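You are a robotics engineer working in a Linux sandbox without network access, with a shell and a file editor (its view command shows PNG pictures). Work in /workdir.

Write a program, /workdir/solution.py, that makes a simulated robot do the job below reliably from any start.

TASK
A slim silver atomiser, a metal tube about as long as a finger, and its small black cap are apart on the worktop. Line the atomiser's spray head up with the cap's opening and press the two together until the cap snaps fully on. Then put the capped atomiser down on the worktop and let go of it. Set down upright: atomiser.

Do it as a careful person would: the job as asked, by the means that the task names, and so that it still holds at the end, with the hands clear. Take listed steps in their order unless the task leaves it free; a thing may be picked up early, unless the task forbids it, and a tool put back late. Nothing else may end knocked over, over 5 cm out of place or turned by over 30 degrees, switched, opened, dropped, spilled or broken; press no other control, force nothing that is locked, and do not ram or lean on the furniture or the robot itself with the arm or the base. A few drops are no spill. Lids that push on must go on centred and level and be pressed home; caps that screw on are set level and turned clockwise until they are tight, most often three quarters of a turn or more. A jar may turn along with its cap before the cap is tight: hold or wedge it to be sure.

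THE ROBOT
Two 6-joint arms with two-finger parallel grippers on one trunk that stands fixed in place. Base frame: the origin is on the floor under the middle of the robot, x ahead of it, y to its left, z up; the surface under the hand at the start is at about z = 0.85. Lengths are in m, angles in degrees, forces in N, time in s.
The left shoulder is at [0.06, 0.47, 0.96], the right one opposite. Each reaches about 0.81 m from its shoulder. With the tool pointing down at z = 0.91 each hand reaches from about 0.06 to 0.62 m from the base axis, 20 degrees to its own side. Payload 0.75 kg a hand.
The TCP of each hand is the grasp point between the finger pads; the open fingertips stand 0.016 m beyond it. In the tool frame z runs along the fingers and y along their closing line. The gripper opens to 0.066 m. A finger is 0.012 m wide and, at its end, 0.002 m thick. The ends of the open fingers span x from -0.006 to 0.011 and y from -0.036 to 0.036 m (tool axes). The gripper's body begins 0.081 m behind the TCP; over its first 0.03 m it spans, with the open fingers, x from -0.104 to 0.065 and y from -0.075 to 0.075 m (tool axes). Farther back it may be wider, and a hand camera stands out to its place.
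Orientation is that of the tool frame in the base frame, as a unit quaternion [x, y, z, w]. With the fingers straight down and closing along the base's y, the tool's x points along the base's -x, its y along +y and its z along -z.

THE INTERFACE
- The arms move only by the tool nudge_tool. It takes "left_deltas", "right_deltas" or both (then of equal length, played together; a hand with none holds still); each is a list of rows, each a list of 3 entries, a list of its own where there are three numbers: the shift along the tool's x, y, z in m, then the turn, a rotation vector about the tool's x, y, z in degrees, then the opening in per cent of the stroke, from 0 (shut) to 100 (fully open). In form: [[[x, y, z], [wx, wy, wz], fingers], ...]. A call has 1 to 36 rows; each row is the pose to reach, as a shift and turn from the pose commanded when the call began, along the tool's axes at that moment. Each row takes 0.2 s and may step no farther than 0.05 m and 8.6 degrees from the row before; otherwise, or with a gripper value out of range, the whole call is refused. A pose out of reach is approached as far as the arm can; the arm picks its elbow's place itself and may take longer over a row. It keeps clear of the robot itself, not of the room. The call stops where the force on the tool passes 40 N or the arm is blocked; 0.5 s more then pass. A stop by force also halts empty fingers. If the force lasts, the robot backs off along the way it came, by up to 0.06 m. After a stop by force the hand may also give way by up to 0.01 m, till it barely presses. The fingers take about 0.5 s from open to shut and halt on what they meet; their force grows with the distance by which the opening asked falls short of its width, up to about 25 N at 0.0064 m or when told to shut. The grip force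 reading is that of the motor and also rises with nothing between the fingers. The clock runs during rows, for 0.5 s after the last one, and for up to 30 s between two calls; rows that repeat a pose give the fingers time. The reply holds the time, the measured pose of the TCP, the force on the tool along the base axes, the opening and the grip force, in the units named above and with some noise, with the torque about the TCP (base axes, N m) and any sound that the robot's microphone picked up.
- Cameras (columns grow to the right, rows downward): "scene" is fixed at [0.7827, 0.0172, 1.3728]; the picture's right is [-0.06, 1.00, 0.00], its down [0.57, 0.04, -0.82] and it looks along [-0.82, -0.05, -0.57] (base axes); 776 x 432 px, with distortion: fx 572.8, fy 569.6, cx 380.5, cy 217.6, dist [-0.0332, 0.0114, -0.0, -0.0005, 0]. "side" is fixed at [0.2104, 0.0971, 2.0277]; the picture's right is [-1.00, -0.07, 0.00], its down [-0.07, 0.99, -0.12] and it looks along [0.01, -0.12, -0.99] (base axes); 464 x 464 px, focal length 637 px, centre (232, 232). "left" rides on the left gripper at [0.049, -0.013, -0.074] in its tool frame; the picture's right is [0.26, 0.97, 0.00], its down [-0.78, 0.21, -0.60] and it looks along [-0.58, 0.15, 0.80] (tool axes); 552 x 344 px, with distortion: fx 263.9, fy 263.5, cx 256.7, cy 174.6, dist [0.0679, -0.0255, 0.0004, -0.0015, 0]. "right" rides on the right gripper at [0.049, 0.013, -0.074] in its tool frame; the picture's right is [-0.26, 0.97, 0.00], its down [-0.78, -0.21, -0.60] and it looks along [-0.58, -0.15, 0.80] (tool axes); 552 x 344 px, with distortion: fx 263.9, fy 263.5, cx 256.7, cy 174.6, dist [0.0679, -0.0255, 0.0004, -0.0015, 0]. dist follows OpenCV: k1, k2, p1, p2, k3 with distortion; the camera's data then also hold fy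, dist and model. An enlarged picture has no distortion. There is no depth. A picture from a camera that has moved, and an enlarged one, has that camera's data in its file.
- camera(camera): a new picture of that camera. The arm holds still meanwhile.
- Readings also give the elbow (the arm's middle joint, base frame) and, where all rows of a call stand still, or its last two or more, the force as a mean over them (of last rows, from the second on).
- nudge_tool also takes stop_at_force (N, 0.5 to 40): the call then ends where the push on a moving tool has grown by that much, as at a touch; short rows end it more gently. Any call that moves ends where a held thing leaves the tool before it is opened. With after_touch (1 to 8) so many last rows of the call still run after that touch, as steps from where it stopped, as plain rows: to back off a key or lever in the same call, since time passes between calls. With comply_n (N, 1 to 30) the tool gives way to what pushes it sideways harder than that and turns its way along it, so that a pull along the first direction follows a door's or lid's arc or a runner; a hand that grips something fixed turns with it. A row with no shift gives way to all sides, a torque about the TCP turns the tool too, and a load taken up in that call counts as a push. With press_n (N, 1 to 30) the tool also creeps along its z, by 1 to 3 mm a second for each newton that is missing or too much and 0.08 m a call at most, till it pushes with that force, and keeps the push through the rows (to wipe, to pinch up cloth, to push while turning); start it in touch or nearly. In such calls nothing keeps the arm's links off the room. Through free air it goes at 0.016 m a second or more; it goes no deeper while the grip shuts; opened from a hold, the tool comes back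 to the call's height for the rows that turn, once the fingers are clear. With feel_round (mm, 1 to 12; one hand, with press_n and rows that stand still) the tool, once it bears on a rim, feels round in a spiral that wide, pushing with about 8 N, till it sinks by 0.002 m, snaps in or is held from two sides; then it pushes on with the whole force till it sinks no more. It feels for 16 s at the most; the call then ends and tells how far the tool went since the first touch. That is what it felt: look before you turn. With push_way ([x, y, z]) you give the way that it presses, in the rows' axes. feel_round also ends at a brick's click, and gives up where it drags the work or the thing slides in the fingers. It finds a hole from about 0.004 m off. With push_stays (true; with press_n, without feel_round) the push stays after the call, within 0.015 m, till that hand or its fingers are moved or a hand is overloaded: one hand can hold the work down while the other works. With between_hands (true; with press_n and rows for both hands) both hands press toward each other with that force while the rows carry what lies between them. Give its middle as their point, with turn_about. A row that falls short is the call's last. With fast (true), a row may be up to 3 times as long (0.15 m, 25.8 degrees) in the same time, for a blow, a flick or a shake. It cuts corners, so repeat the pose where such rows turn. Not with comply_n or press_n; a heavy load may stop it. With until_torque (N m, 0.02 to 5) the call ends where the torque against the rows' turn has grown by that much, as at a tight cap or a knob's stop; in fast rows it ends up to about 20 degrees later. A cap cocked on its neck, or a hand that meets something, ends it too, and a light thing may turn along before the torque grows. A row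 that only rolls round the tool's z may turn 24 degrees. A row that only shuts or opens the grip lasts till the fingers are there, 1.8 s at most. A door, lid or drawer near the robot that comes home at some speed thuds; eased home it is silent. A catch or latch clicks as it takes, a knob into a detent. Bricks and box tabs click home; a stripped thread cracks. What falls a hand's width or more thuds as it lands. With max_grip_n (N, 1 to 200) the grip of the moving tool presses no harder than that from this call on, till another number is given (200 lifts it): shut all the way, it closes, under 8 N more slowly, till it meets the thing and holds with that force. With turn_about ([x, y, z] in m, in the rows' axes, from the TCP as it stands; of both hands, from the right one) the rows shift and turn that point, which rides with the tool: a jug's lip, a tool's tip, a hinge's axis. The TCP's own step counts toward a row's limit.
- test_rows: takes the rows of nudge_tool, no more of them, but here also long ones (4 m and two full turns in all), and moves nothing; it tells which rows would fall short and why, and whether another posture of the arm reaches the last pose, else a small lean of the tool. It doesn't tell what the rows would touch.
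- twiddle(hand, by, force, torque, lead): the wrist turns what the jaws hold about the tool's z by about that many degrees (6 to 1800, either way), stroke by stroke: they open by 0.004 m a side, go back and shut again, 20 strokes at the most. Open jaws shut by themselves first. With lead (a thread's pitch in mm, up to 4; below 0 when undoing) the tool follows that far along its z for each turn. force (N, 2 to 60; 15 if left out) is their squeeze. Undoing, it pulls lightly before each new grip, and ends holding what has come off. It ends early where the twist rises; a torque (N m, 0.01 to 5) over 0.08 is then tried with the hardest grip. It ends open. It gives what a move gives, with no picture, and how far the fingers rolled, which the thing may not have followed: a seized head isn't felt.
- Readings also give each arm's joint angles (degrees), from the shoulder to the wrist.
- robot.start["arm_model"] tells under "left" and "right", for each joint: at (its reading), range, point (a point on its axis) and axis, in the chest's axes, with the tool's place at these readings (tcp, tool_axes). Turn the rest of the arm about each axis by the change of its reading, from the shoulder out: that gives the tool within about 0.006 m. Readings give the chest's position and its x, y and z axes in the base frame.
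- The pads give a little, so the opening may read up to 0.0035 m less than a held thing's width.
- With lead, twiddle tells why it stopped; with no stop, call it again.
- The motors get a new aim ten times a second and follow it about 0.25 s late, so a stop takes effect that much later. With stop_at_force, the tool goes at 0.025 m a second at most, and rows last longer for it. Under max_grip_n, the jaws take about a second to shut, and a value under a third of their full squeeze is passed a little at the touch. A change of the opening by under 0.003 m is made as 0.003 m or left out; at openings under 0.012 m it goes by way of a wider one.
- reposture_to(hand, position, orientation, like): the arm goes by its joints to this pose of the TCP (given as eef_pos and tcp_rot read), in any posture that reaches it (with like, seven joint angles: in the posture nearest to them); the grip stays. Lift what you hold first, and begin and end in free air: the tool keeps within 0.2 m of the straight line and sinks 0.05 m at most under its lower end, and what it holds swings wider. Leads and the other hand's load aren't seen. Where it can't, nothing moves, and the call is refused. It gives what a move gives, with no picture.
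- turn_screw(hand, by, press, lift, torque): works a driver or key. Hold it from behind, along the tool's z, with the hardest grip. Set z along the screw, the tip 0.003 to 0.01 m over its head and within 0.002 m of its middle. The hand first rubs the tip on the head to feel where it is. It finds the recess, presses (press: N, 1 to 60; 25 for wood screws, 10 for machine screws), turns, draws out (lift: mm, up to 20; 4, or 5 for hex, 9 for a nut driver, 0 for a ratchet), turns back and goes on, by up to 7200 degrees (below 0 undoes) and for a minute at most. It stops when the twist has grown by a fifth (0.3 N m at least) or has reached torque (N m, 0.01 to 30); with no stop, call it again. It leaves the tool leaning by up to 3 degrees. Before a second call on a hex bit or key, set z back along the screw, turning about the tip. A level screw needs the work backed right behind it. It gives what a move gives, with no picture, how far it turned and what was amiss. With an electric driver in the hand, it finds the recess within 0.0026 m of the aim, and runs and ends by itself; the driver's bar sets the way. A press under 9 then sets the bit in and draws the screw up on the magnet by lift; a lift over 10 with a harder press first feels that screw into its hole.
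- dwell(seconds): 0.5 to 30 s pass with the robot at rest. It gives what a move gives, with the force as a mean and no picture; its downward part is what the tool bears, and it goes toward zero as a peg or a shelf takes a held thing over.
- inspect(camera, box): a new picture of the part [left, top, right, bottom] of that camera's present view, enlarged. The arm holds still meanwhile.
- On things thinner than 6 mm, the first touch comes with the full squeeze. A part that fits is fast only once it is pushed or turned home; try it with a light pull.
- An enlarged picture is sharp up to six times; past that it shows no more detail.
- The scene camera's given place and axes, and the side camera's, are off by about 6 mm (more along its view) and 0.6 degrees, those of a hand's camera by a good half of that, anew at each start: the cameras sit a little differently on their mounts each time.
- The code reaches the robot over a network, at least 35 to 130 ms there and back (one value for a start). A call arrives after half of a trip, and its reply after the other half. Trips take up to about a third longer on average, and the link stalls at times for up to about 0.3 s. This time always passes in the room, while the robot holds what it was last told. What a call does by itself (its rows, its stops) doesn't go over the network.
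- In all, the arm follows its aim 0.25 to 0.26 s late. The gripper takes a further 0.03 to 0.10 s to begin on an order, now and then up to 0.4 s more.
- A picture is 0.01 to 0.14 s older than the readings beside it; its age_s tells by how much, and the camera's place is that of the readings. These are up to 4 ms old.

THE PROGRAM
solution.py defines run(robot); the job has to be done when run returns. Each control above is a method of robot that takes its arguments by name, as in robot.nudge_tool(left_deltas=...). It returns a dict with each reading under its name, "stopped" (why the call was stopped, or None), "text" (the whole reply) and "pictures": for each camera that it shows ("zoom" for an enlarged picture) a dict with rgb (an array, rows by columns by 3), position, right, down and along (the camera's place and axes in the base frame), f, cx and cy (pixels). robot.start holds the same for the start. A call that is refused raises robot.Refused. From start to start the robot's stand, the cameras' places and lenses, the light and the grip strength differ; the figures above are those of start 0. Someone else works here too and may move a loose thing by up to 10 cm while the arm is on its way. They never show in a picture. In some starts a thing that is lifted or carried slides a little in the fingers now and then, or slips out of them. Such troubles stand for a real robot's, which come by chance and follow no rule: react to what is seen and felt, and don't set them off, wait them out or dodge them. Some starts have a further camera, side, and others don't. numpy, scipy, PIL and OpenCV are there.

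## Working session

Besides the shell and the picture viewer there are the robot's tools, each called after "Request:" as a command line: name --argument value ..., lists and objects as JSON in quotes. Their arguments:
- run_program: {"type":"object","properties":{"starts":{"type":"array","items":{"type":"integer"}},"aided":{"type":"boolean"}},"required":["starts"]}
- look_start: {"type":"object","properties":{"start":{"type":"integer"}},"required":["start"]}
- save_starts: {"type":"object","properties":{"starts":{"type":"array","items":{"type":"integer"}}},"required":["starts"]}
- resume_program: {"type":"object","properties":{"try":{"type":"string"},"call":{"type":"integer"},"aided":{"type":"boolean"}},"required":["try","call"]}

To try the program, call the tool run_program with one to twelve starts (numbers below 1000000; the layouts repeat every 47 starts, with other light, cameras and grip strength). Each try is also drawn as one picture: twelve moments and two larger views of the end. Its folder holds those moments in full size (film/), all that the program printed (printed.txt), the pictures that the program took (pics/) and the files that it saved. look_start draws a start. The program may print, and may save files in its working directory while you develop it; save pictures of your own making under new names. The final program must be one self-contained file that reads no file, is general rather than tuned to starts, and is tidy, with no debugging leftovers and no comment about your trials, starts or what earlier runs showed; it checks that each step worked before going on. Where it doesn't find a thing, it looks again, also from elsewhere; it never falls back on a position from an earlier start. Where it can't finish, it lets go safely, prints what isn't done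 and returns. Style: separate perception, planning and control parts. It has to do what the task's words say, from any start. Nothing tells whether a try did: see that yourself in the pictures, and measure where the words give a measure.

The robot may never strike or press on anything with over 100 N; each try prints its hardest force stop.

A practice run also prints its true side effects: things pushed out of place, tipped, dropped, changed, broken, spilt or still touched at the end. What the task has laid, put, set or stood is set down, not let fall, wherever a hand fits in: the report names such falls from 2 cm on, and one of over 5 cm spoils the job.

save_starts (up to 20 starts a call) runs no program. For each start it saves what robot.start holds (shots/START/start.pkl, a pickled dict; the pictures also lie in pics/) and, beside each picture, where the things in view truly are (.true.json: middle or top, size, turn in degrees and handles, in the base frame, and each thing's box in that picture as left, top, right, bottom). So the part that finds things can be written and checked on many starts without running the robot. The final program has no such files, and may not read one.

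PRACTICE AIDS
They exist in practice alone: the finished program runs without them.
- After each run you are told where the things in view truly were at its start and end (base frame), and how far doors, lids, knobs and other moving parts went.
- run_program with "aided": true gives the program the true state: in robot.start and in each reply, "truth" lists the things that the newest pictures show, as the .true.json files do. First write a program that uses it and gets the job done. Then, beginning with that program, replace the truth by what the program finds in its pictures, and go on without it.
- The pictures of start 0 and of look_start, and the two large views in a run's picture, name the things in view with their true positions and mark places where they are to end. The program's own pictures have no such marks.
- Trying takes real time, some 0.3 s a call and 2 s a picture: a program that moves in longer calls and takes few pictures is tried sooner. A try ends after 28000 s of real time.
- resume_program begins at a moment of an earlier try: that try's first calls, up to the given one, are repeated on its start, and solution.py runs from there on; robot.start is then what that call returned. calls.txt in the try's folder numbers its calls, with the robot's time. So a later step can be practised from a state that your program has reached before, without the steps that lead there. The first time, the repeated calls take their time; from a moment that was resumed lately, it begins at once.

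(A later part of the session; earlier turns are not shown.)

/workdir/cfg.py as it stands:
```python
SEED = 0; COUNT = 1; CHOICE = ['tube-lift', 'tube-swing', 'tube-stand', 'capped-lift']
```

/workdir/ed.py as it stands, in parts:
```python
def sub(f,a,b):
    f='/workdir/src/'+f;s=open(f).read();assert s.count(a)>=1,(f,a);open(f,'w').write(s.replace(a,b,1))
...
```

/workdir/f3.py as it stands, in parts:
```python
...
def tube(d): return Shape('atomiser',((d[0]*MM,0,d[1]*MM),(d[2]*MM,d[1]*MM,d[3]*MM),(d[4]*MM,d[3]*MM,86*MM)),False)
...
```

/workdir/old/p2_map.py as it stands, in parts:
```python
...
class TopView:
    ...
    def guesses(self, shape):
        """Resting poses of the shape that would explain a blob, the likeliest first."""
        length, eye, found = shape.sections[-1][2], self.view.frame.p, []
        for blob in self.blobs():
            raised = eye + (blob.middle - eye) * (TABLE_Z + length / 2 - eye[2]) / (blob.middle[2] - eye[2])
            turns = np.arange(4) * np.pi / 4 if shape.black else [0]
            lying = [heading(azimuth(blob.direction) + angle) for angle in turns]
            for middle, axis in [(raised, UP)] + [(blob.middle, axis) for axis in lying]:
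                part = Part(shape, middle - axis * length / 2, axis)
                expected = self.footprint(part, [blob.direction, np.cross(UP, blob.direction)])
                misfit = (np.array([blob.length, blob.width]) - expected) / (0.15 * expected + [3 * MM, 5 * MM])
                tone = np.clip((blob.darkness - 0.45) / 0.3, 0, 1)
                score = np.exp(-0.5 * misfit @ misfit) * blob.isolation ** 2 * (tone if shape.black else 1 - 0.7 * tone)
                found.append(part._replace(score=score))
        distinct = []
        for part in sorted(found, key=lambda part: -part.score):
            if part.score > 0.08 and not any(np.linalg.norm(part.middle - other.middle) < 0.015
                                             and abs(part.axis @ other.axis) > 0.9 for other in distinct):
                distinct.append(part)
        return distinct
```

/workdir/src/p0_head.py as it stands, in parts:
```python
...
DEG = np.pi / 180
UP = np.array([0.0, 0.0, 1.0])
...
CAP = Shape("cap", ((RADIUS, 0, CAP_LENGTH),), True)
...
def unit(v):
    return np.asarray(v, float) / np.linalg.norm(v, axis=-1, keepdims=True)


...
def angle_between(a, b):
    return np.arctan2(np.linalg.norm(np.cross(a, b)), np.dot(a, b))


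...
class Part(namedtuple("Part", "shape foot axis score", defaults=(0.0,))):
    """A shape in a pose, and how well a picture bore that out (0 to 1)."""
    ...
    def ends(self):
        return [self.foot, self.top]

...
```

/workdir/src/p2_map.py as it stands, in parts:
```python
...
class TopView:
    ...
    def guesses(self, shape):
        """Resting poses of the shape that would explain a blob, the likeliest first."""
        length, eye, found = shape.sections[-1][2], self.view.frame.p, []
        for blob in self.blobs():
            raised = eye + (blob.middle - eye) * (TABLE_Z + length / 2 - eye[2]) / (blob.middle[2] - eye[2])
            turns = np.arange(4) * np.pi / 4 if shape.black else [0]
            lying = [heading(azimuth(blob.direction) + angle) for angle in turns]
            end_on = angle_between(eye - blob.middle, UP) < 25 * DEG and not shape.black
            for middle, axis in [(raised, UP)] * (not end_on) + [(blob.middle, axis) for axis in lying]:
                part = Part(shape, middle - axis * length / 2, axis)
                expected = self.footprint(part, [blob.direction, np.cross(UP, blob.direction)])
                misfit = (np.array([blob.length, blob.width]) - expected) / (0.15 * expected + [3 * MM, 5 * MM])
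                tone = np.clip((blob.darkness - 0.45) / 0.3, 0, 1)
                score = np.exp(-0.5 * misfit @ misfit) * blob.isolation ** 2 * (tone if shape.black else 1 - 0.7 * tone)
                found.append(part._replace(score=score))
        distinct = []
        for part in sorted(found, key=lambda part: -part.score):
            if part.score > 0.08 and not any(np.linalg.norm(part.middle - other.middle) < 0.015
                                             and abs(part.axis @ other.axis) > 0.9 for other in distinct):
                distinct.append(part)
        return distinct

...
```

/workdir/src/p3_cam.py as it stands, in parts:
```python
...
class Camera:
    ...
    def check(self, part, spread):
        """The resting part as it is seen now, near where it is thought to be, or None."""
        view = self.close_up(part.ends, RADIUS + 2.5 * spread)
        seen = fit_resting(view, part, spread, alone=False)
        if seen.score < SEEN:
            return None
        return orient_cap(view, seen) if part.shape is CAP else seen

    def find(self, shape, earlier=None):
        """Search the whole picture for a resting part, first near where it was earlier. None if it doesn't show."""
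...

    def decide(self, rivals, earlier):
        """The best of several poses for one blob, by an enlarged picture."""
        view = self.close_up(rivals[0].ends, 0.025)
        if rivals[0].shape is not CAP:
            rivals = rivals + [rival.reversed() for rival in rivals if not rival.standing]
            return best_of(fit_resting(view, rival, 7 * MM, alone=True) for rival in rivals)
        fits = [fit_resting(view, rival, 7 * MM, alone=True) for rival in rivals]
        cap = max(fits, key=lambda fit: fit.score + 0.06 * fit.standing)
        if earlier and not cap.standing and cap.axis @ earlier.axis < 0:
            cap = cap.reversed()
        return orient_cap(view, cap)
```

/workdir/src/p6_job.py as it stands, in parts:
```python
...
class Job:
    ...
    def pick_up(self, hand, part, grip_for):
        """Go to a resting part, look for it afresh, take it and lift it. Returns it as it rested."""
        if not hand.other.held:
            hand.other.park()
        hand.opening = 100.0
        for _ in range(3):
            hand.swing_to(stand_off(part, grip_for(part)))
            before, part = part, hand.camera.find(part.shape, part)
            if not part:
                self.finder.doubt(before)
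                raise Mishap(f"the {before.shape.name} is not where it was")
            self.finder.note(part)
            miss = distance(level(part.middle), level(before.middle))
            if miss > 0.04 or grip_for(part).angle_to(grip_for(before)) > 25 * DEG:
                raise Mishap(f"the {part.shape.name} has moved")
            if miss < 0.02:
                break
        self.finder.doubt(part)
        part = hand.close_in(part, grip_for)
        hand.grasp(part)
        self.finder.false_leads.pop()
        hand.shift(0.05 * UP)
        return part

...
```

```bash
cd /workdir && cat harness.py tr.sh vw.py && ls runs | tail -12 && ./tr.sh 029_start39 25 70 | cut -c1-230 | head -120
```

```text
# ---- development harness
import pickle, time, sys, traceback
np.set_printoptions(precision=4, suppress=True, linewidth=200)
LOG = []; TRUTH = {}; TEXT = []
def say(*a): TEXT.append(' '.join(str(x) for x in a))
def stack():
    f, names = sys._getframe(2), []
    while f:
        if f.f_code.co_name[0] not in '_<' and isinstance(f.f_locals.get('self'), (Job, Hand, Camera, Finder)) and f.f_code.co_name not in ('run', 'send', 'follow', 'close_up', 'picture'): names.append(f.f_code.co_name)
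        f = f.f_back
    return '/'.join(names[::-1][-3:])
def extra(r): return [l[:75] for l in r['text'].split('\n') if not l.startswith(('left', 'right', 'chest', 't:')) and l.strip()]
_call = Link.call
def _logged(self, control, **arguments):
    reply = _call(self, control, **arguments)
    entry = {'control': control, 'tag': stack(), 'args': {k: v for k, v in arguments.items() if 'deltas' not in k}, 'fits': [], 'truth': reply.get('truth')}
    for t in reply.get('truth') or []: TRUTH[t['name']] = t
    entry['pictures'] = {c: {k: v for k, v in p.items() if k != 'rgb'} for c, p in reply.get('pictures', {}).items()}
    for c, p in reply.get('pictures', {}).items():
        entry['file'] = f'v{len(LOG):03d}.jpg'; cv2.imwrite(entry['file'], p['rgb'][..., ::-1], [1, 97]); entry['cam'] = arguments.get('camera')
    entry['reading'] = r = {k: v for k, v in self.reading.items() if k not in ('pictures', 'text', 'truth', 'arm_model')}
    LOG.append(entry)
    if control == 'nudge_tool':
        s = 'left' if 'left_deltas' in arguments else 'right'
        say(len(LOG) - 1, f"t{r['t']:.0f}", entry['tag'], s[0], len(arguments[s + '_deltas']), np.round(np.array(r[s + '_eef_pos']) * 1000, 1), 'w', r[s + '_gripper_width'], 'Fz', r[s + '_ft_force'][2], extra(reply) or '')
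    else:
        say(len(LOG) - 1, entry['tag'], arguments.get('camera'), control, [(n[:12], TRUTH[n]['centre'], TRUTH[n]['yaw'], TRUTH[n]['tilt']) for n in ('atomiser', 'atomiser cap') if any(t['name'] == n for t in reply.get('truth') or [])])
    return reply
Link.call = _logged
_fit = fit_part
def fit_part(view, guess, *a, **k):
    p = _fit(view, guess, *a, **k)
    pk = lambda q: (q.shape.name, q.foot, q.axis, q.score)
    e = [e for e in LOG if e.get('file')][-1]
    e['frame'] = tuple(view.frame); e['fits'].append(dict(guess=pk(guess), fit=pk(p), args=a, opening=k.get('opening', False), behind=k.get('behind') and pk(k['behind'])))
    say('    fit', p.shape.name[:6], round(p.score, 2), np.round(p.middle * 1000, 1), np.round(p.axis, 2), 'moved', np.round((p.middle - guess.middle) * 1000, 1), round(angle_between(p.axis, guess.axis) / DEG, 1))
    return p
def traced(cls, name, fmt):
    f = getattr(cls, name)
    def _g(self, *a, **k):
        r = f(self, *a, **k); text = fmt(self, r)
        if len(text): say('  >>', name, text)
        return r
    setattr(cls, name, _g)
_tu = tube_under
def rel(tube, cap):
    u = turn_onto(tube.axis, UP); return np.round(u @ (cap.foot - tube.top) * 1000, 1), np.round((u @ cap.axis)[:2] / DEG, 1)
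def tube_under(cap, s):
    t = _tu(cap, s); LAST[:] = s; return t
LAST = []
def _sight(job, t):
    for one in LAST: say('    view', *rel(one.tube, one.cap))
    say('  >> fused', len(LAST) - 1, *rel(t, job.capper.load)); return ''
traced(Job, 'sight', _sight)
traced(Job, 'true_axis', lambda s, r: np.round(r[:2] / DEG, 1))
traced(Hand, 'look_at_load', lambda s, r: (r, s.side, np.round(np.array(grip_of(s.held)) / [MM, DEG], 1), np.round(s.held.at(grip_of(s.held)[0]) * 1000, 1)))
traced(Hand, 'grasp', lambda s, r: (s.side, np.round(np.array(grip_of(s.held)) / [MM, DEG], 1), np.round(s.held.at(grip_of(s.held)[0]) * 1000, 1)))
_print = print
def print(*a): _print(*a, f'[{len(LOG)}]'); say('PRINT', *a)
_run = run
def run(robot):
    t = time.process_time()
    try: (scenario if 'scenario' in globals() else _run)(robot)
    finally:
        _print('calls', len(LOG), 'pics', sum('file' in e for e in LOG), 'cpu', round(time.process_time() - t), 't', LOG and LOG[-1]['reading']['t'])
        pickle.dump(LOG, open('log.pkl', 'wb')); open('trace.txt', 'w').write('\n'.join(TEXT) + '\n')
#!/bin/bash
# tr.sh start from to : compact trace
[[ $1 == *_* ]] && d=/workdir/runs/$1 || d=$(ls -d /workdir/runs/*_start$1 | tail -1)
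awk -v a=$2 -v b=$3 '/^[0-9]/{n=$1} n>=a && n<=b' $d/trace.txt | sed -E "s#^([0-9]+ (t[0-9]+ )?)[a-z_]+/([a-z_]+/[a-z_]+)#\1\3#; s/'atomiser cap', /C/; s/'atomiser', /A/; s/array//g; s/  +/ /g; s/ inspect//; s/\.0,/,/g" | grep -v "${4:-^zzz}" | cut -c1-150
# vw.py run first last [size] : sheet of the pictures with their fits
from dev import *
def vview(e):
    p=dict(list(e['pictures'].values())[0]);p['rgb']=cv2.imread(f"/workdir/runs/{e['run']}/{e['file']}")[...,::-1].copy()
    return View(p,Frame(*e['frame']) if 'frame' in e else None,handof(e,e['cam']) if e['cam'] in ('left','right') else None)
def overlay(e,i,W):
    v=vview(e);s=W/v.size[0];im=cv2.resize(v.rgb[...,::-1],None,fx=s,fy=s,interpolation=cv2.INTER_AREA if s<1 else cv2.INTER_CUBIC);t=f"{e['run'][4:].replace('start','')}:{i} {e['tag'].split('/')[-1]} {e['cam']}"
    for k,f in enumerate(e['fits']):
        p=partof(f['fit']);o=Outline(v,p,f['behind'] and partof(f['behind']),f['opening']);t+=f"\n{p.shape.name[:4]} {p.score:.2f}"
        if len(o.rows):
            for u in v.project(o.points(p)): cv2.circle(im,tuple(np.round(((u+.5)*s-.5)*16).astype(int).tolist()),14,[(0,0,255),(0,255,0),(255,0,0),(0,255,255)][k%4],-1,cv2.LINE_AA,4)
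    return label(im,t)[:int(W*0.63)]
if __name__=='__main__':
    ims=[];W=390
    for a in sys.argv[1:]:
        if a.startswith('W'): W=int(a[1:]);continue
        run,sel=a.split(':');L=loadlog(run if '_' in run else sorted(glob.glob(f'/workdir/runs/*_start{run}'))[-1].split('/')[-1])
        if sel[0].isdigit(): I=[i for r in sel.split(',') for i in range(int(r.split('-')[0]),int(r.split('-')[-1])+1) if i<len(L)]
        else: I=[i for i,e in enumerate(L) if e['tag'].split('/')[-1] in sel.split(',')]
        ims+=[overlay(L[i],i,W) for i in I if L[i].get('file')]
    sheet(ims[:28],1560//W)
027_start108
027_start109
028_start101
028_start104
028_start105
028_start109
029_start34
029_start35
029_start36
029_start37
029_start38
029_start39
25 check_grip/look_at_load right camera [(A[0.367, -0.097, 0.902], -91, 90), (C[0.4, 0.03, 0.862], -90, 0)]
 fit atomis 0.52 [364.5 -93.1 903.1] [-1. -0.02 0.03] moved [ 0.7 -0.6 -0.1] 0.8
 >> look_at_load (True, 'right', ([42.2, 60.3]), ([ 1.3, 0.7, 11. ]))
26 t47 hold_upright/swing_to r 30 [ 368.8 -116. 940.2] w 0.0144 Fz 5.7 
27 check_grip/look_at_load right camera [(A[0.368, -0.105, 0.936], 177, 1), (C[0.4, 0.03, 0.862], -90, 0)]
 fit atomis 0.63 [ 367.8 -105.4 934. ] [-0.01 -0.03 1. ] moved [ 0.2 1.6 -0.5] 0.9
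 >> look_at_load (True, 'right', ([42.9, 59.6]), ([ 0.4, 0.3, 12.4]))
28 stand/true_axis scene [(A[0.368, -0.105, 0.936], 177, 1), (C[0.4, 0.03, 0.862], -90, 0)]
 fit atomis 0.59 [ 363.3 -105.7 925.8] [0.01 0. 1. ] moved [-4.4 -0.4 -8.2] 2.2
 >> true_axis [-0.2 0.2]
PRINT INJECT tube-stand 1 2
29 t50 move/move r 7 [ 369. -116.2 938.7] w 0.0092 Fz 4.0 
PRINT Starting over: the atomiser is not in the right hand.
30 t52 back_off/set_opening r 3 [ 369.1 -116.1 938.9] w 0.0491 Fz -0.2 
31 locate/find scene camera [(A[0.365, -0.106, 0.893], 178, 0), (C[0.4, 0.03, 0.862], -90, 0)]
32 find/decide scene [(A[0.365, -0.106, 0.893], 178, 0), (C[0.4, 0.03, 0.862], -90, 0)]
 fit atomis -0.0 [573.6 297. 893.3] [-0. 0.07 1. ] moved [3.9 4.9 0.3] 3.7
33 locate/find side camera [(A[0.365, -0.106, 0.893], 178, 0), (C[0.4, 0.03, 0.862], -90, 0)]
34 find/decide side [(A[0.365, -0.106, 0.893], 178, 0), (C[0.4, 0.03, 0.862], -90, 0)]
 fit atomis 0.1 [ 562.9 -247.9 856.8] [ 0.02 1. -0.03] moved [ 2.9 7.5 -1. ] 1.9
 fit atomis 0.06 [ 563.1 -247.9 858.4] [ 0.05 -1. 0.02] moved [3.1 7.5 0.6] 3.7
35 t63 park/swing_to r 34 [ 281.9 -271.3 1048.9] w 0.0491 Fz 3.4 
36 locate/find scene camera [(A[0.365, -0.106, 0.893], 177, 0), (C[0.4, 0.03, 0.862], -90, 0)]
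37 find/decide scene [(A[0.365, -0.106, 0.893], 177, 0), (C[0.4, 0.03, 0.862], -90, 0)]
 fit atomis 0.25 [ 343.7 -102.5 860.7] [-0.98 0.22 0.03] moved [0.5 0.1 2.9] 2.6
 fit atomis 0.1 [ 344.6 -102.1 858.8] [ 0.97 -0.24 -0.02] moved [1.4 0.5 1.1] 3.3
38 find/decide scene [(A[0.365, -0.106, 0.893], 177, 0), (C[0.4, 0.03, 0.862], -90, 0)]
 fit atomis 0.5 [ 365.4 -107.3 887.3] [-0.02 0. 1. ] moved [-7. 2. -5.7] 0.9
39 t73 pick_up/swing_to r 35 [ 367.8 -189.6 935. ] w 0.066 Fz 6.7 
40 pick_up/find right camera [(A[0.365, -0.106, 0.893], 177, 0), (C[0.4, 0.03, 0.862], -90, 0)]
41 find/decide right [(A[0.365, -0.106, 0.893], 177, 0), (C[0.4, 0.03, 0.862], -90, 0)]
 fit atomis 0.03 [541.3 -36.6 862.7] [0.28 0.96 0.01] moved [ 3.8 -4.2 5. ] 1.2
 fit atomis 0.06 [540.1 -31.6 864.2] [-0.33 -0.94 0.03] moved [2.6 0.8 6.4] 2.3
42 find/decide right [(A[0.365, -0.106, 0.893], 177, 0), (C[0.4, 0.03, 0.862], -90, 0)]
 fit atomis 0.32 [406.3 46.4 865.5] [ 0.11 0.99 -0.06] moved [-0.8 2.8 7.7] 3.5
 fit atomis 0.12 [404.4 30.1 866.2] [-0.11 -0.99 0.05] moved [ -2.6 -13.5 8.4] 3.1
PRINT Starting over: the atomiser has moved.
43 t83 pick_up/swing_to r 25 [405.6 4.3 952.5] w 0.066 Fz -3.5 
44 pick_up/find right camera [(A[0.365, -0.106, 0.893], 177, 0), (C[0.4, 0.03, 0.862], -90, 0)]
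45 find/decide right [(A[0.365, -0.106, 0.893], 177, 0), (C[0.4, 0.03, 0.862], -90, 0)]
 fit atomis 0.05 [550.4 27.2 851.7] [0.68 0.73 0.02] moved [ 0.1 3.5 -6.1] 11.4
 fit atomis 0.03 [549. 24.8 856.6] [-0.49 -0.87 -0. ] moved [-1.2 1.1 -1.1] 2.1
46 find/decide right [(A[0.365, -0.106, 0.893], 177, 0), (C[0.4, 0.03, 0.862], -90, 0)]
 fit atomis 0.08 [575.4 331.7 858.8] [-0.99 0.16 -0.06] moved [-2.6 -0.7 1. ] 4.2
 fit atomis 0.07 [577.7 331.7 859.2] [ 0.98 -0.17 -0.05] moved [-0.3 -0.7 1.4] 4.5
PRINT Starting over: the atomiser is not where it was.
47 locate/find scene camera [(A[0.365, -0.106, 0.893], 177, 0), (C[0.4, 0.03, 0.862], -90, 0)]
48 find/decide scene [(A[0.365, -0.106, 0.893], 177, 0), (C[0.4, 0.03, 0.862], -90, 0)]
 fit atomis 0.51 [ 365.3 -107.2 887.2] [-0.02 0. 1. ] moved [-19.5 4.2 -5.8] 0.9
49 t94 pick_up/swing_to r 25 [ 370.2 -186.9 933.7] w 0.066 Fz -6.5 
50 pick_up/find right camera [(A[0.365, -0.106, 0.893], 177, 0), (C[0.4, 0.03, 0.862], -90, 0)]
51 find/decide right [(A[0.365, -0.106, 0.893], 177, 0), (C[0.4, 0.03, 0.862], -90, 0)]
 fit atomis 0.31 [406.5 46.8 865.3] [ 0.1 0.99 -0.06] moved [-0.9 1.3 7.6] 3.5
 fit atomis 0.08 [406.8 41.7 864.3] [-0.15 -0.99 0.02] moved [-0.7 -3.9 6.6] 1.8
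52 find/decide right [(A[0.365, -0.106, 0.893], 177, 0), (C[0.4, 0.03, 0.862], -90, 0)]
 fit atomis 0.03 [536.4 -28.6 860.6] [0.4 0.92 0.02] moved [-2.4 1.5 2.8] 4.8
 fit atomis 0.04 [541.4 -29.5 863.8] [-0.31 -0.95 0.01] moved [2.6 0.5 6.1] 1.1
PRINT Starting over: the atomiser has moved.
53 t104 pick_up/swing_to r 25 [402.9 6.5 955.7] w 0.066 Fz -3.4 
54 pick_up/find right camera [(A[0.365, -0.106, 0.893], 177, 0), (C[0.4, 0.03, 0.862], -90, 0)]
55 find/decide right [(A[0.365, -0.106, 0.893], 177, 0), (C[0.4, 0.03, 0.862], -90, 0)]
 fit atomis 0.04 [548.5 24.1 851.9] [0.68 0.73 0.01] moved [-4. -3.6 -5.8] 9.2
 fit atomis 0.07 [551.6 30.6 849.4] [-0.47 -0.88 0.06] moved [-0.9 2.9 -8.3] 6.6
56 find/decide right [(A[0.365, -0.106, 0.893], 177, 0), (C[0.4, 0.03, 0.862], -90, 0)]
 fit atomis 0.08 [574.9 326.3 860.4] [-0.99 0.12 -0.04] moved [-1.2 -4.3 2.6] 2.7
 fit atomis 0.11 [571.5 339.2 856.8] [ 0.99 -0.14 -0.07] moved [-4.6 8.6 -0.9] 4.9
PRINT Starting over: the atomiser is not where it was.
57 locate/find scene camera [(A[0.365, -0.106, 0.893], 177, 0), (C[0.4, 0.03, 0.862], -90, 0)]
58 find/decide scene [(A[0.365, -0.106, 0.893], 177, 0), (C[0.4, 0.03, 0.862], -90, 0)]
 fit atomis 0.26 [ 345.6 -102.9 862.6] [-0.98 0.22 0.04] moved [ 0.6 -0.3 4.9] 3.0
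 fit atomis 0.1 [ 345.4 -102.3 858.1] [ 0.97 -0.24 -0.06] moved [0.5 0.3 0.4] 5.1
59 find/decide scene [(A[0.365, -0.106, 0.893], 177, 0), (C[0.4, 0.03, 0.862], -90, 0)]
 fit atomis 0.52 [ 365.3 -107.2 887.2] [-0.01 0. 1. ] moved [-8.7 2.1 -5.8] 0.8
60 t116 pick_up/swing_to r 25 [ 368.8 -190.4 935.4] w 0.066 Fz -6.2 
61 pick_up/find right camera [(A[0.365, -0.106, 0.893], 177, 0), (C[0.4, 0.03, 0.862], -90, 0)]
62 find/decide right [(A[0.365, -0.106, 0.893], 177, 0), (C[0.4, 0.03, 0.862], -90, 0)]
 fit atomis 0.31 [406.5 45.9 865.3] [ 0.11 0.99 -0.06] moved [-1.1 1.7 7.5] 3.6
 fit atomis 0.08 [406.8 41.6 863.6] [-0.15 -0.99 0.05] moved [-0.8 -2.6 5.9] 3.1
63 find/decide right [(A[0.365, -0.106, 0.893], 177, 0), (C[0.4, 0.03, 0.862], -90, 0)]
 fit atomis 0.04 [535.7 -29.6 860.7] [0.39 0.92 0.03] moved [-1. 3.1 2.9] 4.2
 fit atomis 0.06 [540.2 -31. 864.3] [-0.33 -0.94 0.03] moved [3.5 1.8 6.5] 1.5
PRINT Starting over: the atomiser has moved.
64 t126 pick_up/swing_to r 25 [404.9 5. 953. ] w 0.066 Fz -3.1 
65 pick_up/find right camera [(A[0.365, -0.106, 0.893], 177, 0), (C[0.4, 0.03, 0.862], -90, 0)]
66 find/decide right [(A[0.365, -0.106, 0.893], 177, 0), (C[0.4, 0.03, 0.862], -90, 0)]
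 fit atomis 0.06 [546.9 25.5 854.3] [0.68 0.73 0.04] moved [-4.5 -0.2 -3.4] 10.5
 fit atomis 0.02 [551.9 27.5 854.6] [-0.51 -0.86 0.01] moved [ 0.5 1.7 -3.1] 1.8
67 find/decide right [(A[0.365, -0.106, 0.893], 177, 0), (C[0.4, 0.03, 0.862], -90, 0)]
 fit atomis 0.06 [575. 326.5 860.7] [-0.99 0.11 -0.04] moved [-0.3 -4.8 2.9] 3.3
 fit atomis 0.12 [570.1 336. 858.5] [ 0.99 -0.15 -0.07] moved [-5.2 4.7 0.8] 4.3
PRINT Starting over: the atomiser is not where it was.
68 locate/find scene camera [(A[0.365, -0.106, 0.893], 177, 0), (C[0.4, 0.03, 0.862], -90, 0)]
69 find/decide scene [(A[0.365, -0.106, 0.893], 177, 0), (C[0.4, 0.03, 0.862], -90, 0)]
 fit atomis 0.49 [ 366. -107.3 888. ] [-0.01 0. 1. ] moved [-18. 3.8 -5. ] 0.8
70 t137 pick_up/swing_to r 25 [ 370.7 -189. 937.7] w 0.066 Fz -6.0 
```

```bash
cd /workdir && python vw.py W520 029_start39:36,38,40,42,44,50
```

```text
(no output)
```

View /workdir/m.png

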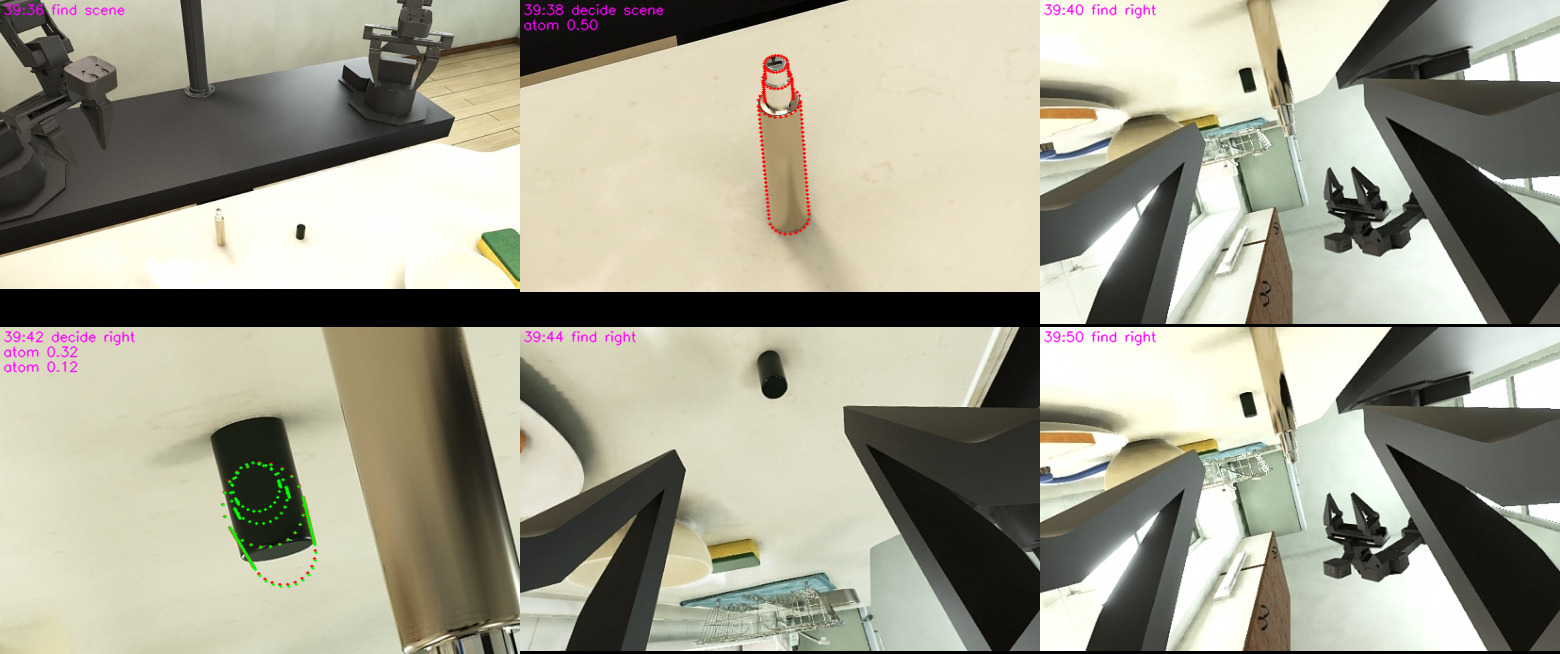

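```bash
cd /workdir && grep -n PRINT runs/029_start34/trace.txt runs/029_start36/trace.txt | cut -c1-150; ./tr.sh 029_start34 95 130 | head -90
```

```text
runs/029_start34/trace.txt:21:PRINT Starting over: the atomiser is no longer in front of the right hand.
runs/029_start34/trace.txt:180:PRINT INJECT capped-lift 2 3
runs/029_start34/trace.txt:182:PRINT Starting over: the right arm was stopped: the held thing left the tool.
runs/029_start34/trace.txt:206:PRINT Starting over: the capped atomiser had shifted in the fingers.
runs/029_start34/trace.txt:266:PRINT The atomiser is capped and stands on the worktop.
runs/029_start36/trace.txt:21:PRINT Starting over: the atomiser is no longer in front of the right hand.
runs/029_start36/trace.txt:81:PRINT Starting over: the atomiser had to be laid anew.
runs/029_start36/trace.txt:206:PRINT INJECT capped-lift 1 3
runs/029_start36/trace.txt:208:PRINT Starting over: the right arm was stopped: the held thing left the tool.
runs/029_start36/trace.txt:233:PRINT Starting over: the capped atomiser had shifted in the fingers.
runs/029_start36/trace.txt:293:PRINT The atomiser is capped and stands on the worktop.
95 t150 slip_on/lower_to_touch l 3 [379. -48.7 940.3] w 0.0144 Fz 9.5 
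96 t151 slip_on/lower_to_touch l 3 [379.3 -49.1 940.2] w 0.0144 Fz 10.1 
97 t152 slip_on/lower_to_touch l 3 [379.6 -49.4 940.2] w 0.0144 Fz 10.7 
98 t154 slip_on/lower_to_touch l 3 [379.8 -49.8 940. ] w 0.0144 Fz 11.9 
99 t155 slip_on/lower_to_touch l 3 [380.2 -50.4 939.2] w 0.0144 Fz 14.2 ['heard: snap']
100 t156 lower_to_touch/press l 2 [380.4 -50.5 939.4] w 0.0144 Fz 3.2 
101 t157 put_cap_on/press l 2 [380.4 -50.6 939.3] w 0.0144 Fz 9.4 
102 t158 let_go/set_opening l 3 [379.1 -49.5 936.4] w 0.0194 Fz 2.6 
103 t160 let_go/set_opening l 3 [382.5 -46.9 936. ] w 0.0488 Fz 2.9 
104 t161 move/move l 5 [354.7 -24.6 973. ] w 0.0494 Fz -2.7 
PRINT INJECT capped-lift 2 3
105 t164 move/move r 8 [373.3 -55.2 906.4] w 0.0143 Fz -1.7 
PRINT Starting over: the right arm was stopped: the held thing left the tool.
106 t166 move/move l 5 [ 352.4 -23.4 1020.7] w 0.0494 Fz -8.9 
107 t168 move/move r 5 [373.2 -54.7 967. ] w 0.0143 Fz -9.3 
108 check_grip/look_at_load right camera [(A[0.378, -0.046, 0.954], -147, 2), (C[0.379, -0.047, 0.99], -98, 2)]
 fit capped 0.62 [373.1 -39.4 952.6] [-0.05 0.13 0.99] moved [ 0. 3.2 -16. ] 8.8
 >> look_at_load (False, 'right', ([52.4, 70.8]), ([-0.4, -1.1, 17.9]))
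109 t169 move/move r 2 [373.4 -54.8 967.4] w 0.0143 Fz -5.4 
110 t175 lay_down/swing_to r 27 [ 345.9 -185.6 917.1] w 0.0143 Fz 5.1 
111 t176 lay_down/lower_to_touch r 3 [ 345.5 -186.3 913.4] w 0.0143 Fz 6.4 
112 t178 lay_down/lower_to_touch r 3 [ 345.7 -186.2 908.5] w 0.0143 Fz 6.2 
113 t179 lay_down/lower_to_touch r 3 [ 345.8 -186.1 904.4] w 0.0143 Fz 5.8 
114 t180 lay_down/lower_to_touch r 3 [ 345.7 -186. 899.3] w 0.0143 Fz 5.8 
115 t181 lay_down/lower_to_touch r 3 [ 345.7 -185.7 895.3] w 0.0143 Fz 6.7 
116 t182 lay_down/lower_to_touch r 3 [ 345.5 -186. 890.8] w 0.0143 Fz 5.5 
117 t184 lay_down/lower_to_touch r 3 [ 346.1 -185.8 886.4] w 0.0143 Fz 5.8 
118 t185 lay_down/lower_to_touch r 3 [ 345.4 -186.3 882.1] w 0.0143 Fz 5.9 
119 t186 lay_down/lower_to_touch r 3 [ 345.7 -186.2 877.6] w 0.0143 Fz 5.5 
120 t187 lay_down/lower_to_touch r 3 [ 346.1 -185.4 874.9] w 0.0143 Fz 7.6 
121 t189 lay_down/lower_to_touch r 3 [ 345.9 -185.1 870.4] w 0.0143 Fz 8.3 
122 t190 lay_down/lower_to_touch r 3 [ 347.4 -184.1 870.3] w 0.0143 Fz 16.7 
123 t191 lower_to_touch/press r 2 [ 347.4 -184. 870.5] w 0.0143 Fz 0.7 
124 t192 let_go/set_opening r 3 [ 347. -183.9 870.4] w 0.0201 Fz -1.2 
125 t194 let_go/set_opening r 3 [ 347.5 -184.5 870.5] w 0.0492 Fz -0.4 
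126 t196 move/move r 6 [ 344.6 -186. 928.5] w 0.0492 Fz -9.9 
PRINT Starting over: the capped atomiser had shifted in the fingers.
127 t199 park/swing_to l 15 [ 280.3 270.2 1055.4] w 0.0494 Fz 4.2 
128 t201 pick_up/swing_to r 5 [ 367.1 -179.1 952.8] w 0.0659 Fz -8.3 
129 pick_up/find right camera [(A[0.368, -0.189, 0.858], -87, 90), (C[0.332, -0.191, 0.858], -86, 90)]
130 find/decide right [(A[0.368, -0.189, 0.858], -87, 90), (C[0.332, -0.191, 0.858], -86, 90)]
 fit capped 0.44 [ 368. -185. 858.7] [-0.99 -0.15 0.01] moved [3.7 2.6 1. ] 0.7
 fit capped 0.36 [ 367.7 -184.9 859.3] [0.99 0.14 0.04] moved [3.5 2.6 1.5] 2.2
```

```bash
cd /workdir && ./tr.sh 029_start36 125 140 | grep -A3 "look_at_load right" | head; cat ed.py; python - <<'E'
from ed import *
sub('src/p2_map.py','''            end_on = angle_between(eye - blob.middle, UP) < 25 * DEG and not shape.black
            for middle, axis in [(raised, UP)] * (not end_on) + [(blob.middle, axis) for axis in lying]:
                part = Part(shape, middle - axis * length / 2, axis)
''','''            for middle, axis in [(raised, UP)] + [(blob.middle, axis) for axis in lying]:
                if not shape.black and abs(unit(eye - middle) @ axis) > np.cos(25 * DEG):
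                    continue
                part = Part(shape, middle - axis * length / 2, axis)
''')
sub('src/p2_map.py','''        """Resting poses of the shape that would explain a blob, the likeliest first."""''','''        """Resting poses of the shape that would explain a blob, the likeliest first. End on, any blob would pass for a tube."""''')
sub('src/p3_cam.py','''    def decide(self, rivals, earlier):''','''    def find_again(self, part):
        """A part that was seen before. A standing atomiser rises above a low camera's horizon, where the map ends."""
        return self.check(part, 0.012) if part.standing and part.shape is not CAP else self.find(part.shape, part)

    def decide(self, rivals, earlier):''')
sub('src/p6_job.py','hand.camera.find(part.shape, part)','hand.camera.find_again(part)')
E
echo "SEED = 0; COUNT = 1; CHOICE = ['tube-lift', 'tube-swing', 'tube-stand']" > cfg.py; ./mk.sh sc4.py cfg.py
```

```text
137 check_grip/look_at_load right camera [(A[0.392, -0.047, 0.955], -147, 1), (C[0.392, -0.048, 0.991], -99, 1)]
 fit capped 0.53 [387.9 -39.6 959.5] [-0. 0.17 0.99] moved [-0.5 5.6 -8.5] 8.9
 >> look_at_load (False, 'right', ([46.2, 73.1]), ([ 0.1, -1.7, 17.6]))
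138 t198 move/move r 2 [387.8 -54.5 968.4] w 0.0144 Fz -5.7 
def sub(f,a,b):
    f='/workdir/src/'+f;s=open(f).read();assert s.count(a)>=1,(f,a);open(f,'w').write(s.replace(a,b,1))
def cut(f,a,b,new):
    f='/workdir/src/'+f;s=open(f).read();i=s.index(a);j=s.index(b,i) if b else len(s);open(f,'w').write(s[:i]+new+s[j:])
1769 solution.pyTraceback (most recent call last):
  File "<stdin>", line 2, in <module>
  File "/workdir/ed.py", line 2, in sub
    f='/workdir/src/'+f;s=open(f).read();assert s.count(a)>=1,(f,a);open(f,'w').write(s.replace(a,b,1))
                          ~~~~^^^
FileNotFoundError: [Errno 2] No such file or directory: '/workdir/src/src/p2_map.py'
```

```bash
cd /workdir && python - <<'E'
from ed import *
sub('p2_map.py','''            end_on = angle_between(eye - blob.middle, UP) < 25 * DEG and not shape.black
            for middle, axis in [(raised, UP)] * (not end_on) + [(blob.middle, axis) for axis in lying]:
                part = Part(shape, middle - axis * length / 2, axis)
''','''            for middle, axis in [(raised, UP)] + [(blob.middle, axis) for axis in lying]:
                if not shape.black and abs(unit(eye - middle) @ axis) > np.cos(25 * DEG):
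                    continue
                part = Part(shape, middle - axis * length / 2, axis)
''')
sub('p2_map.py','''        """Resting poses of the shape that would explain a blob, the likeliest first."""''','''        """Resting poses of the shape that would explain a blob, the likeliest first. End on, any blob would pass for a tube."""''')
sub('p3_cam.py','''    def decide(self, rivals, earlier):''','''    def find_again(self, part):
        """A part that was seen before. A standing atomiser rises above a low camera's horizon, where the map ends."""
        return self.check(part, 0.012) if part.standing and part.shape is not CAP else self.find(part.shape, part)

    def decide(self, rivals, earlier):''')
sub('p6_job.py','hand.camera.find(part.shape, part)','hand.camera.find_again(part)')
E
./mk.sh sc4.py cfg.py; cat sm.sh; ls *.py | tr '\n' ' '; head -30 f13.py
```

```text
1774 solution.py
#!/bin/bash
# summary of a batch
for d in /workdir/runs/$1_*; do echo "== $(basename $d) $(tail -1 $d/printed.txt | cut -c1-50) $(grep -o "heard: [a-z, ]*" $d/trace.txt | cut -c8- | tr '\n' ' ') feel:$(grep -c feel_round $d/trace.txt) last: $(grep fused $d/trace.txt | tail -1 | cut -c12-) n=$(grep -c fused $d/trace.txt)"; done
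cfg.py cs.py dev.py e1.py e10.py e11.py e12.py e13.py e14.py e15.py e16.py e17.py e18.py e2.py e3.py e4.py e5.py e6.py e7.py e8.py e9.py ed.py f1.py f10.py f11.py f12.py f13.py f2.py f3.py f4.py f5.py f6.py f7.py f8.py f9.py g1.py harness.py j1.py kin.py lg.py lib0.py lu.py mont.py plot.py probe.py sc1.py sc2.py sc3.py sc4.py solution.py st.py tab.py v1.py vw.py from vw import *
R=[]
for run in [x.split('/')[-1] for x in sorted(glob.glob('/workdir/runs/02*'))]:
    for i,e in enumerate(loadlog(run)):
        if e['fits'] and e['tag'].split('/')[-1] in ('find','check'):
            cap=max((partof(f['fit']) for f in e['fits']),key=lambda p:p.score)
            if cap.shape.black and cap.score>0.4:
                view=vview(e);near_end = cap if unit(view.frame.p - cap.middle) @ cap.axis < 0 else cap.reversed()
                fa=unit(near_end.foot - view.frame.p) @ near_end.axis
                hole, ring = (view.greys(near_end.circle(0, radius, 40)) for radius in (BORE / 2, (BORE + RADIUS) / 2))
                if fa>0.15 and len(hole)>20: R.append((round(np.median(hole)/np.median(ring),2),run[1:].replace('_start','_'),i,e['cam'][:2],round(fa,2),round(view.scale_at(cap.middle)/1000,1),int(np.median(ring))))
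R.sort();print(len(R));[print(*r) for r in R[:22]]
```

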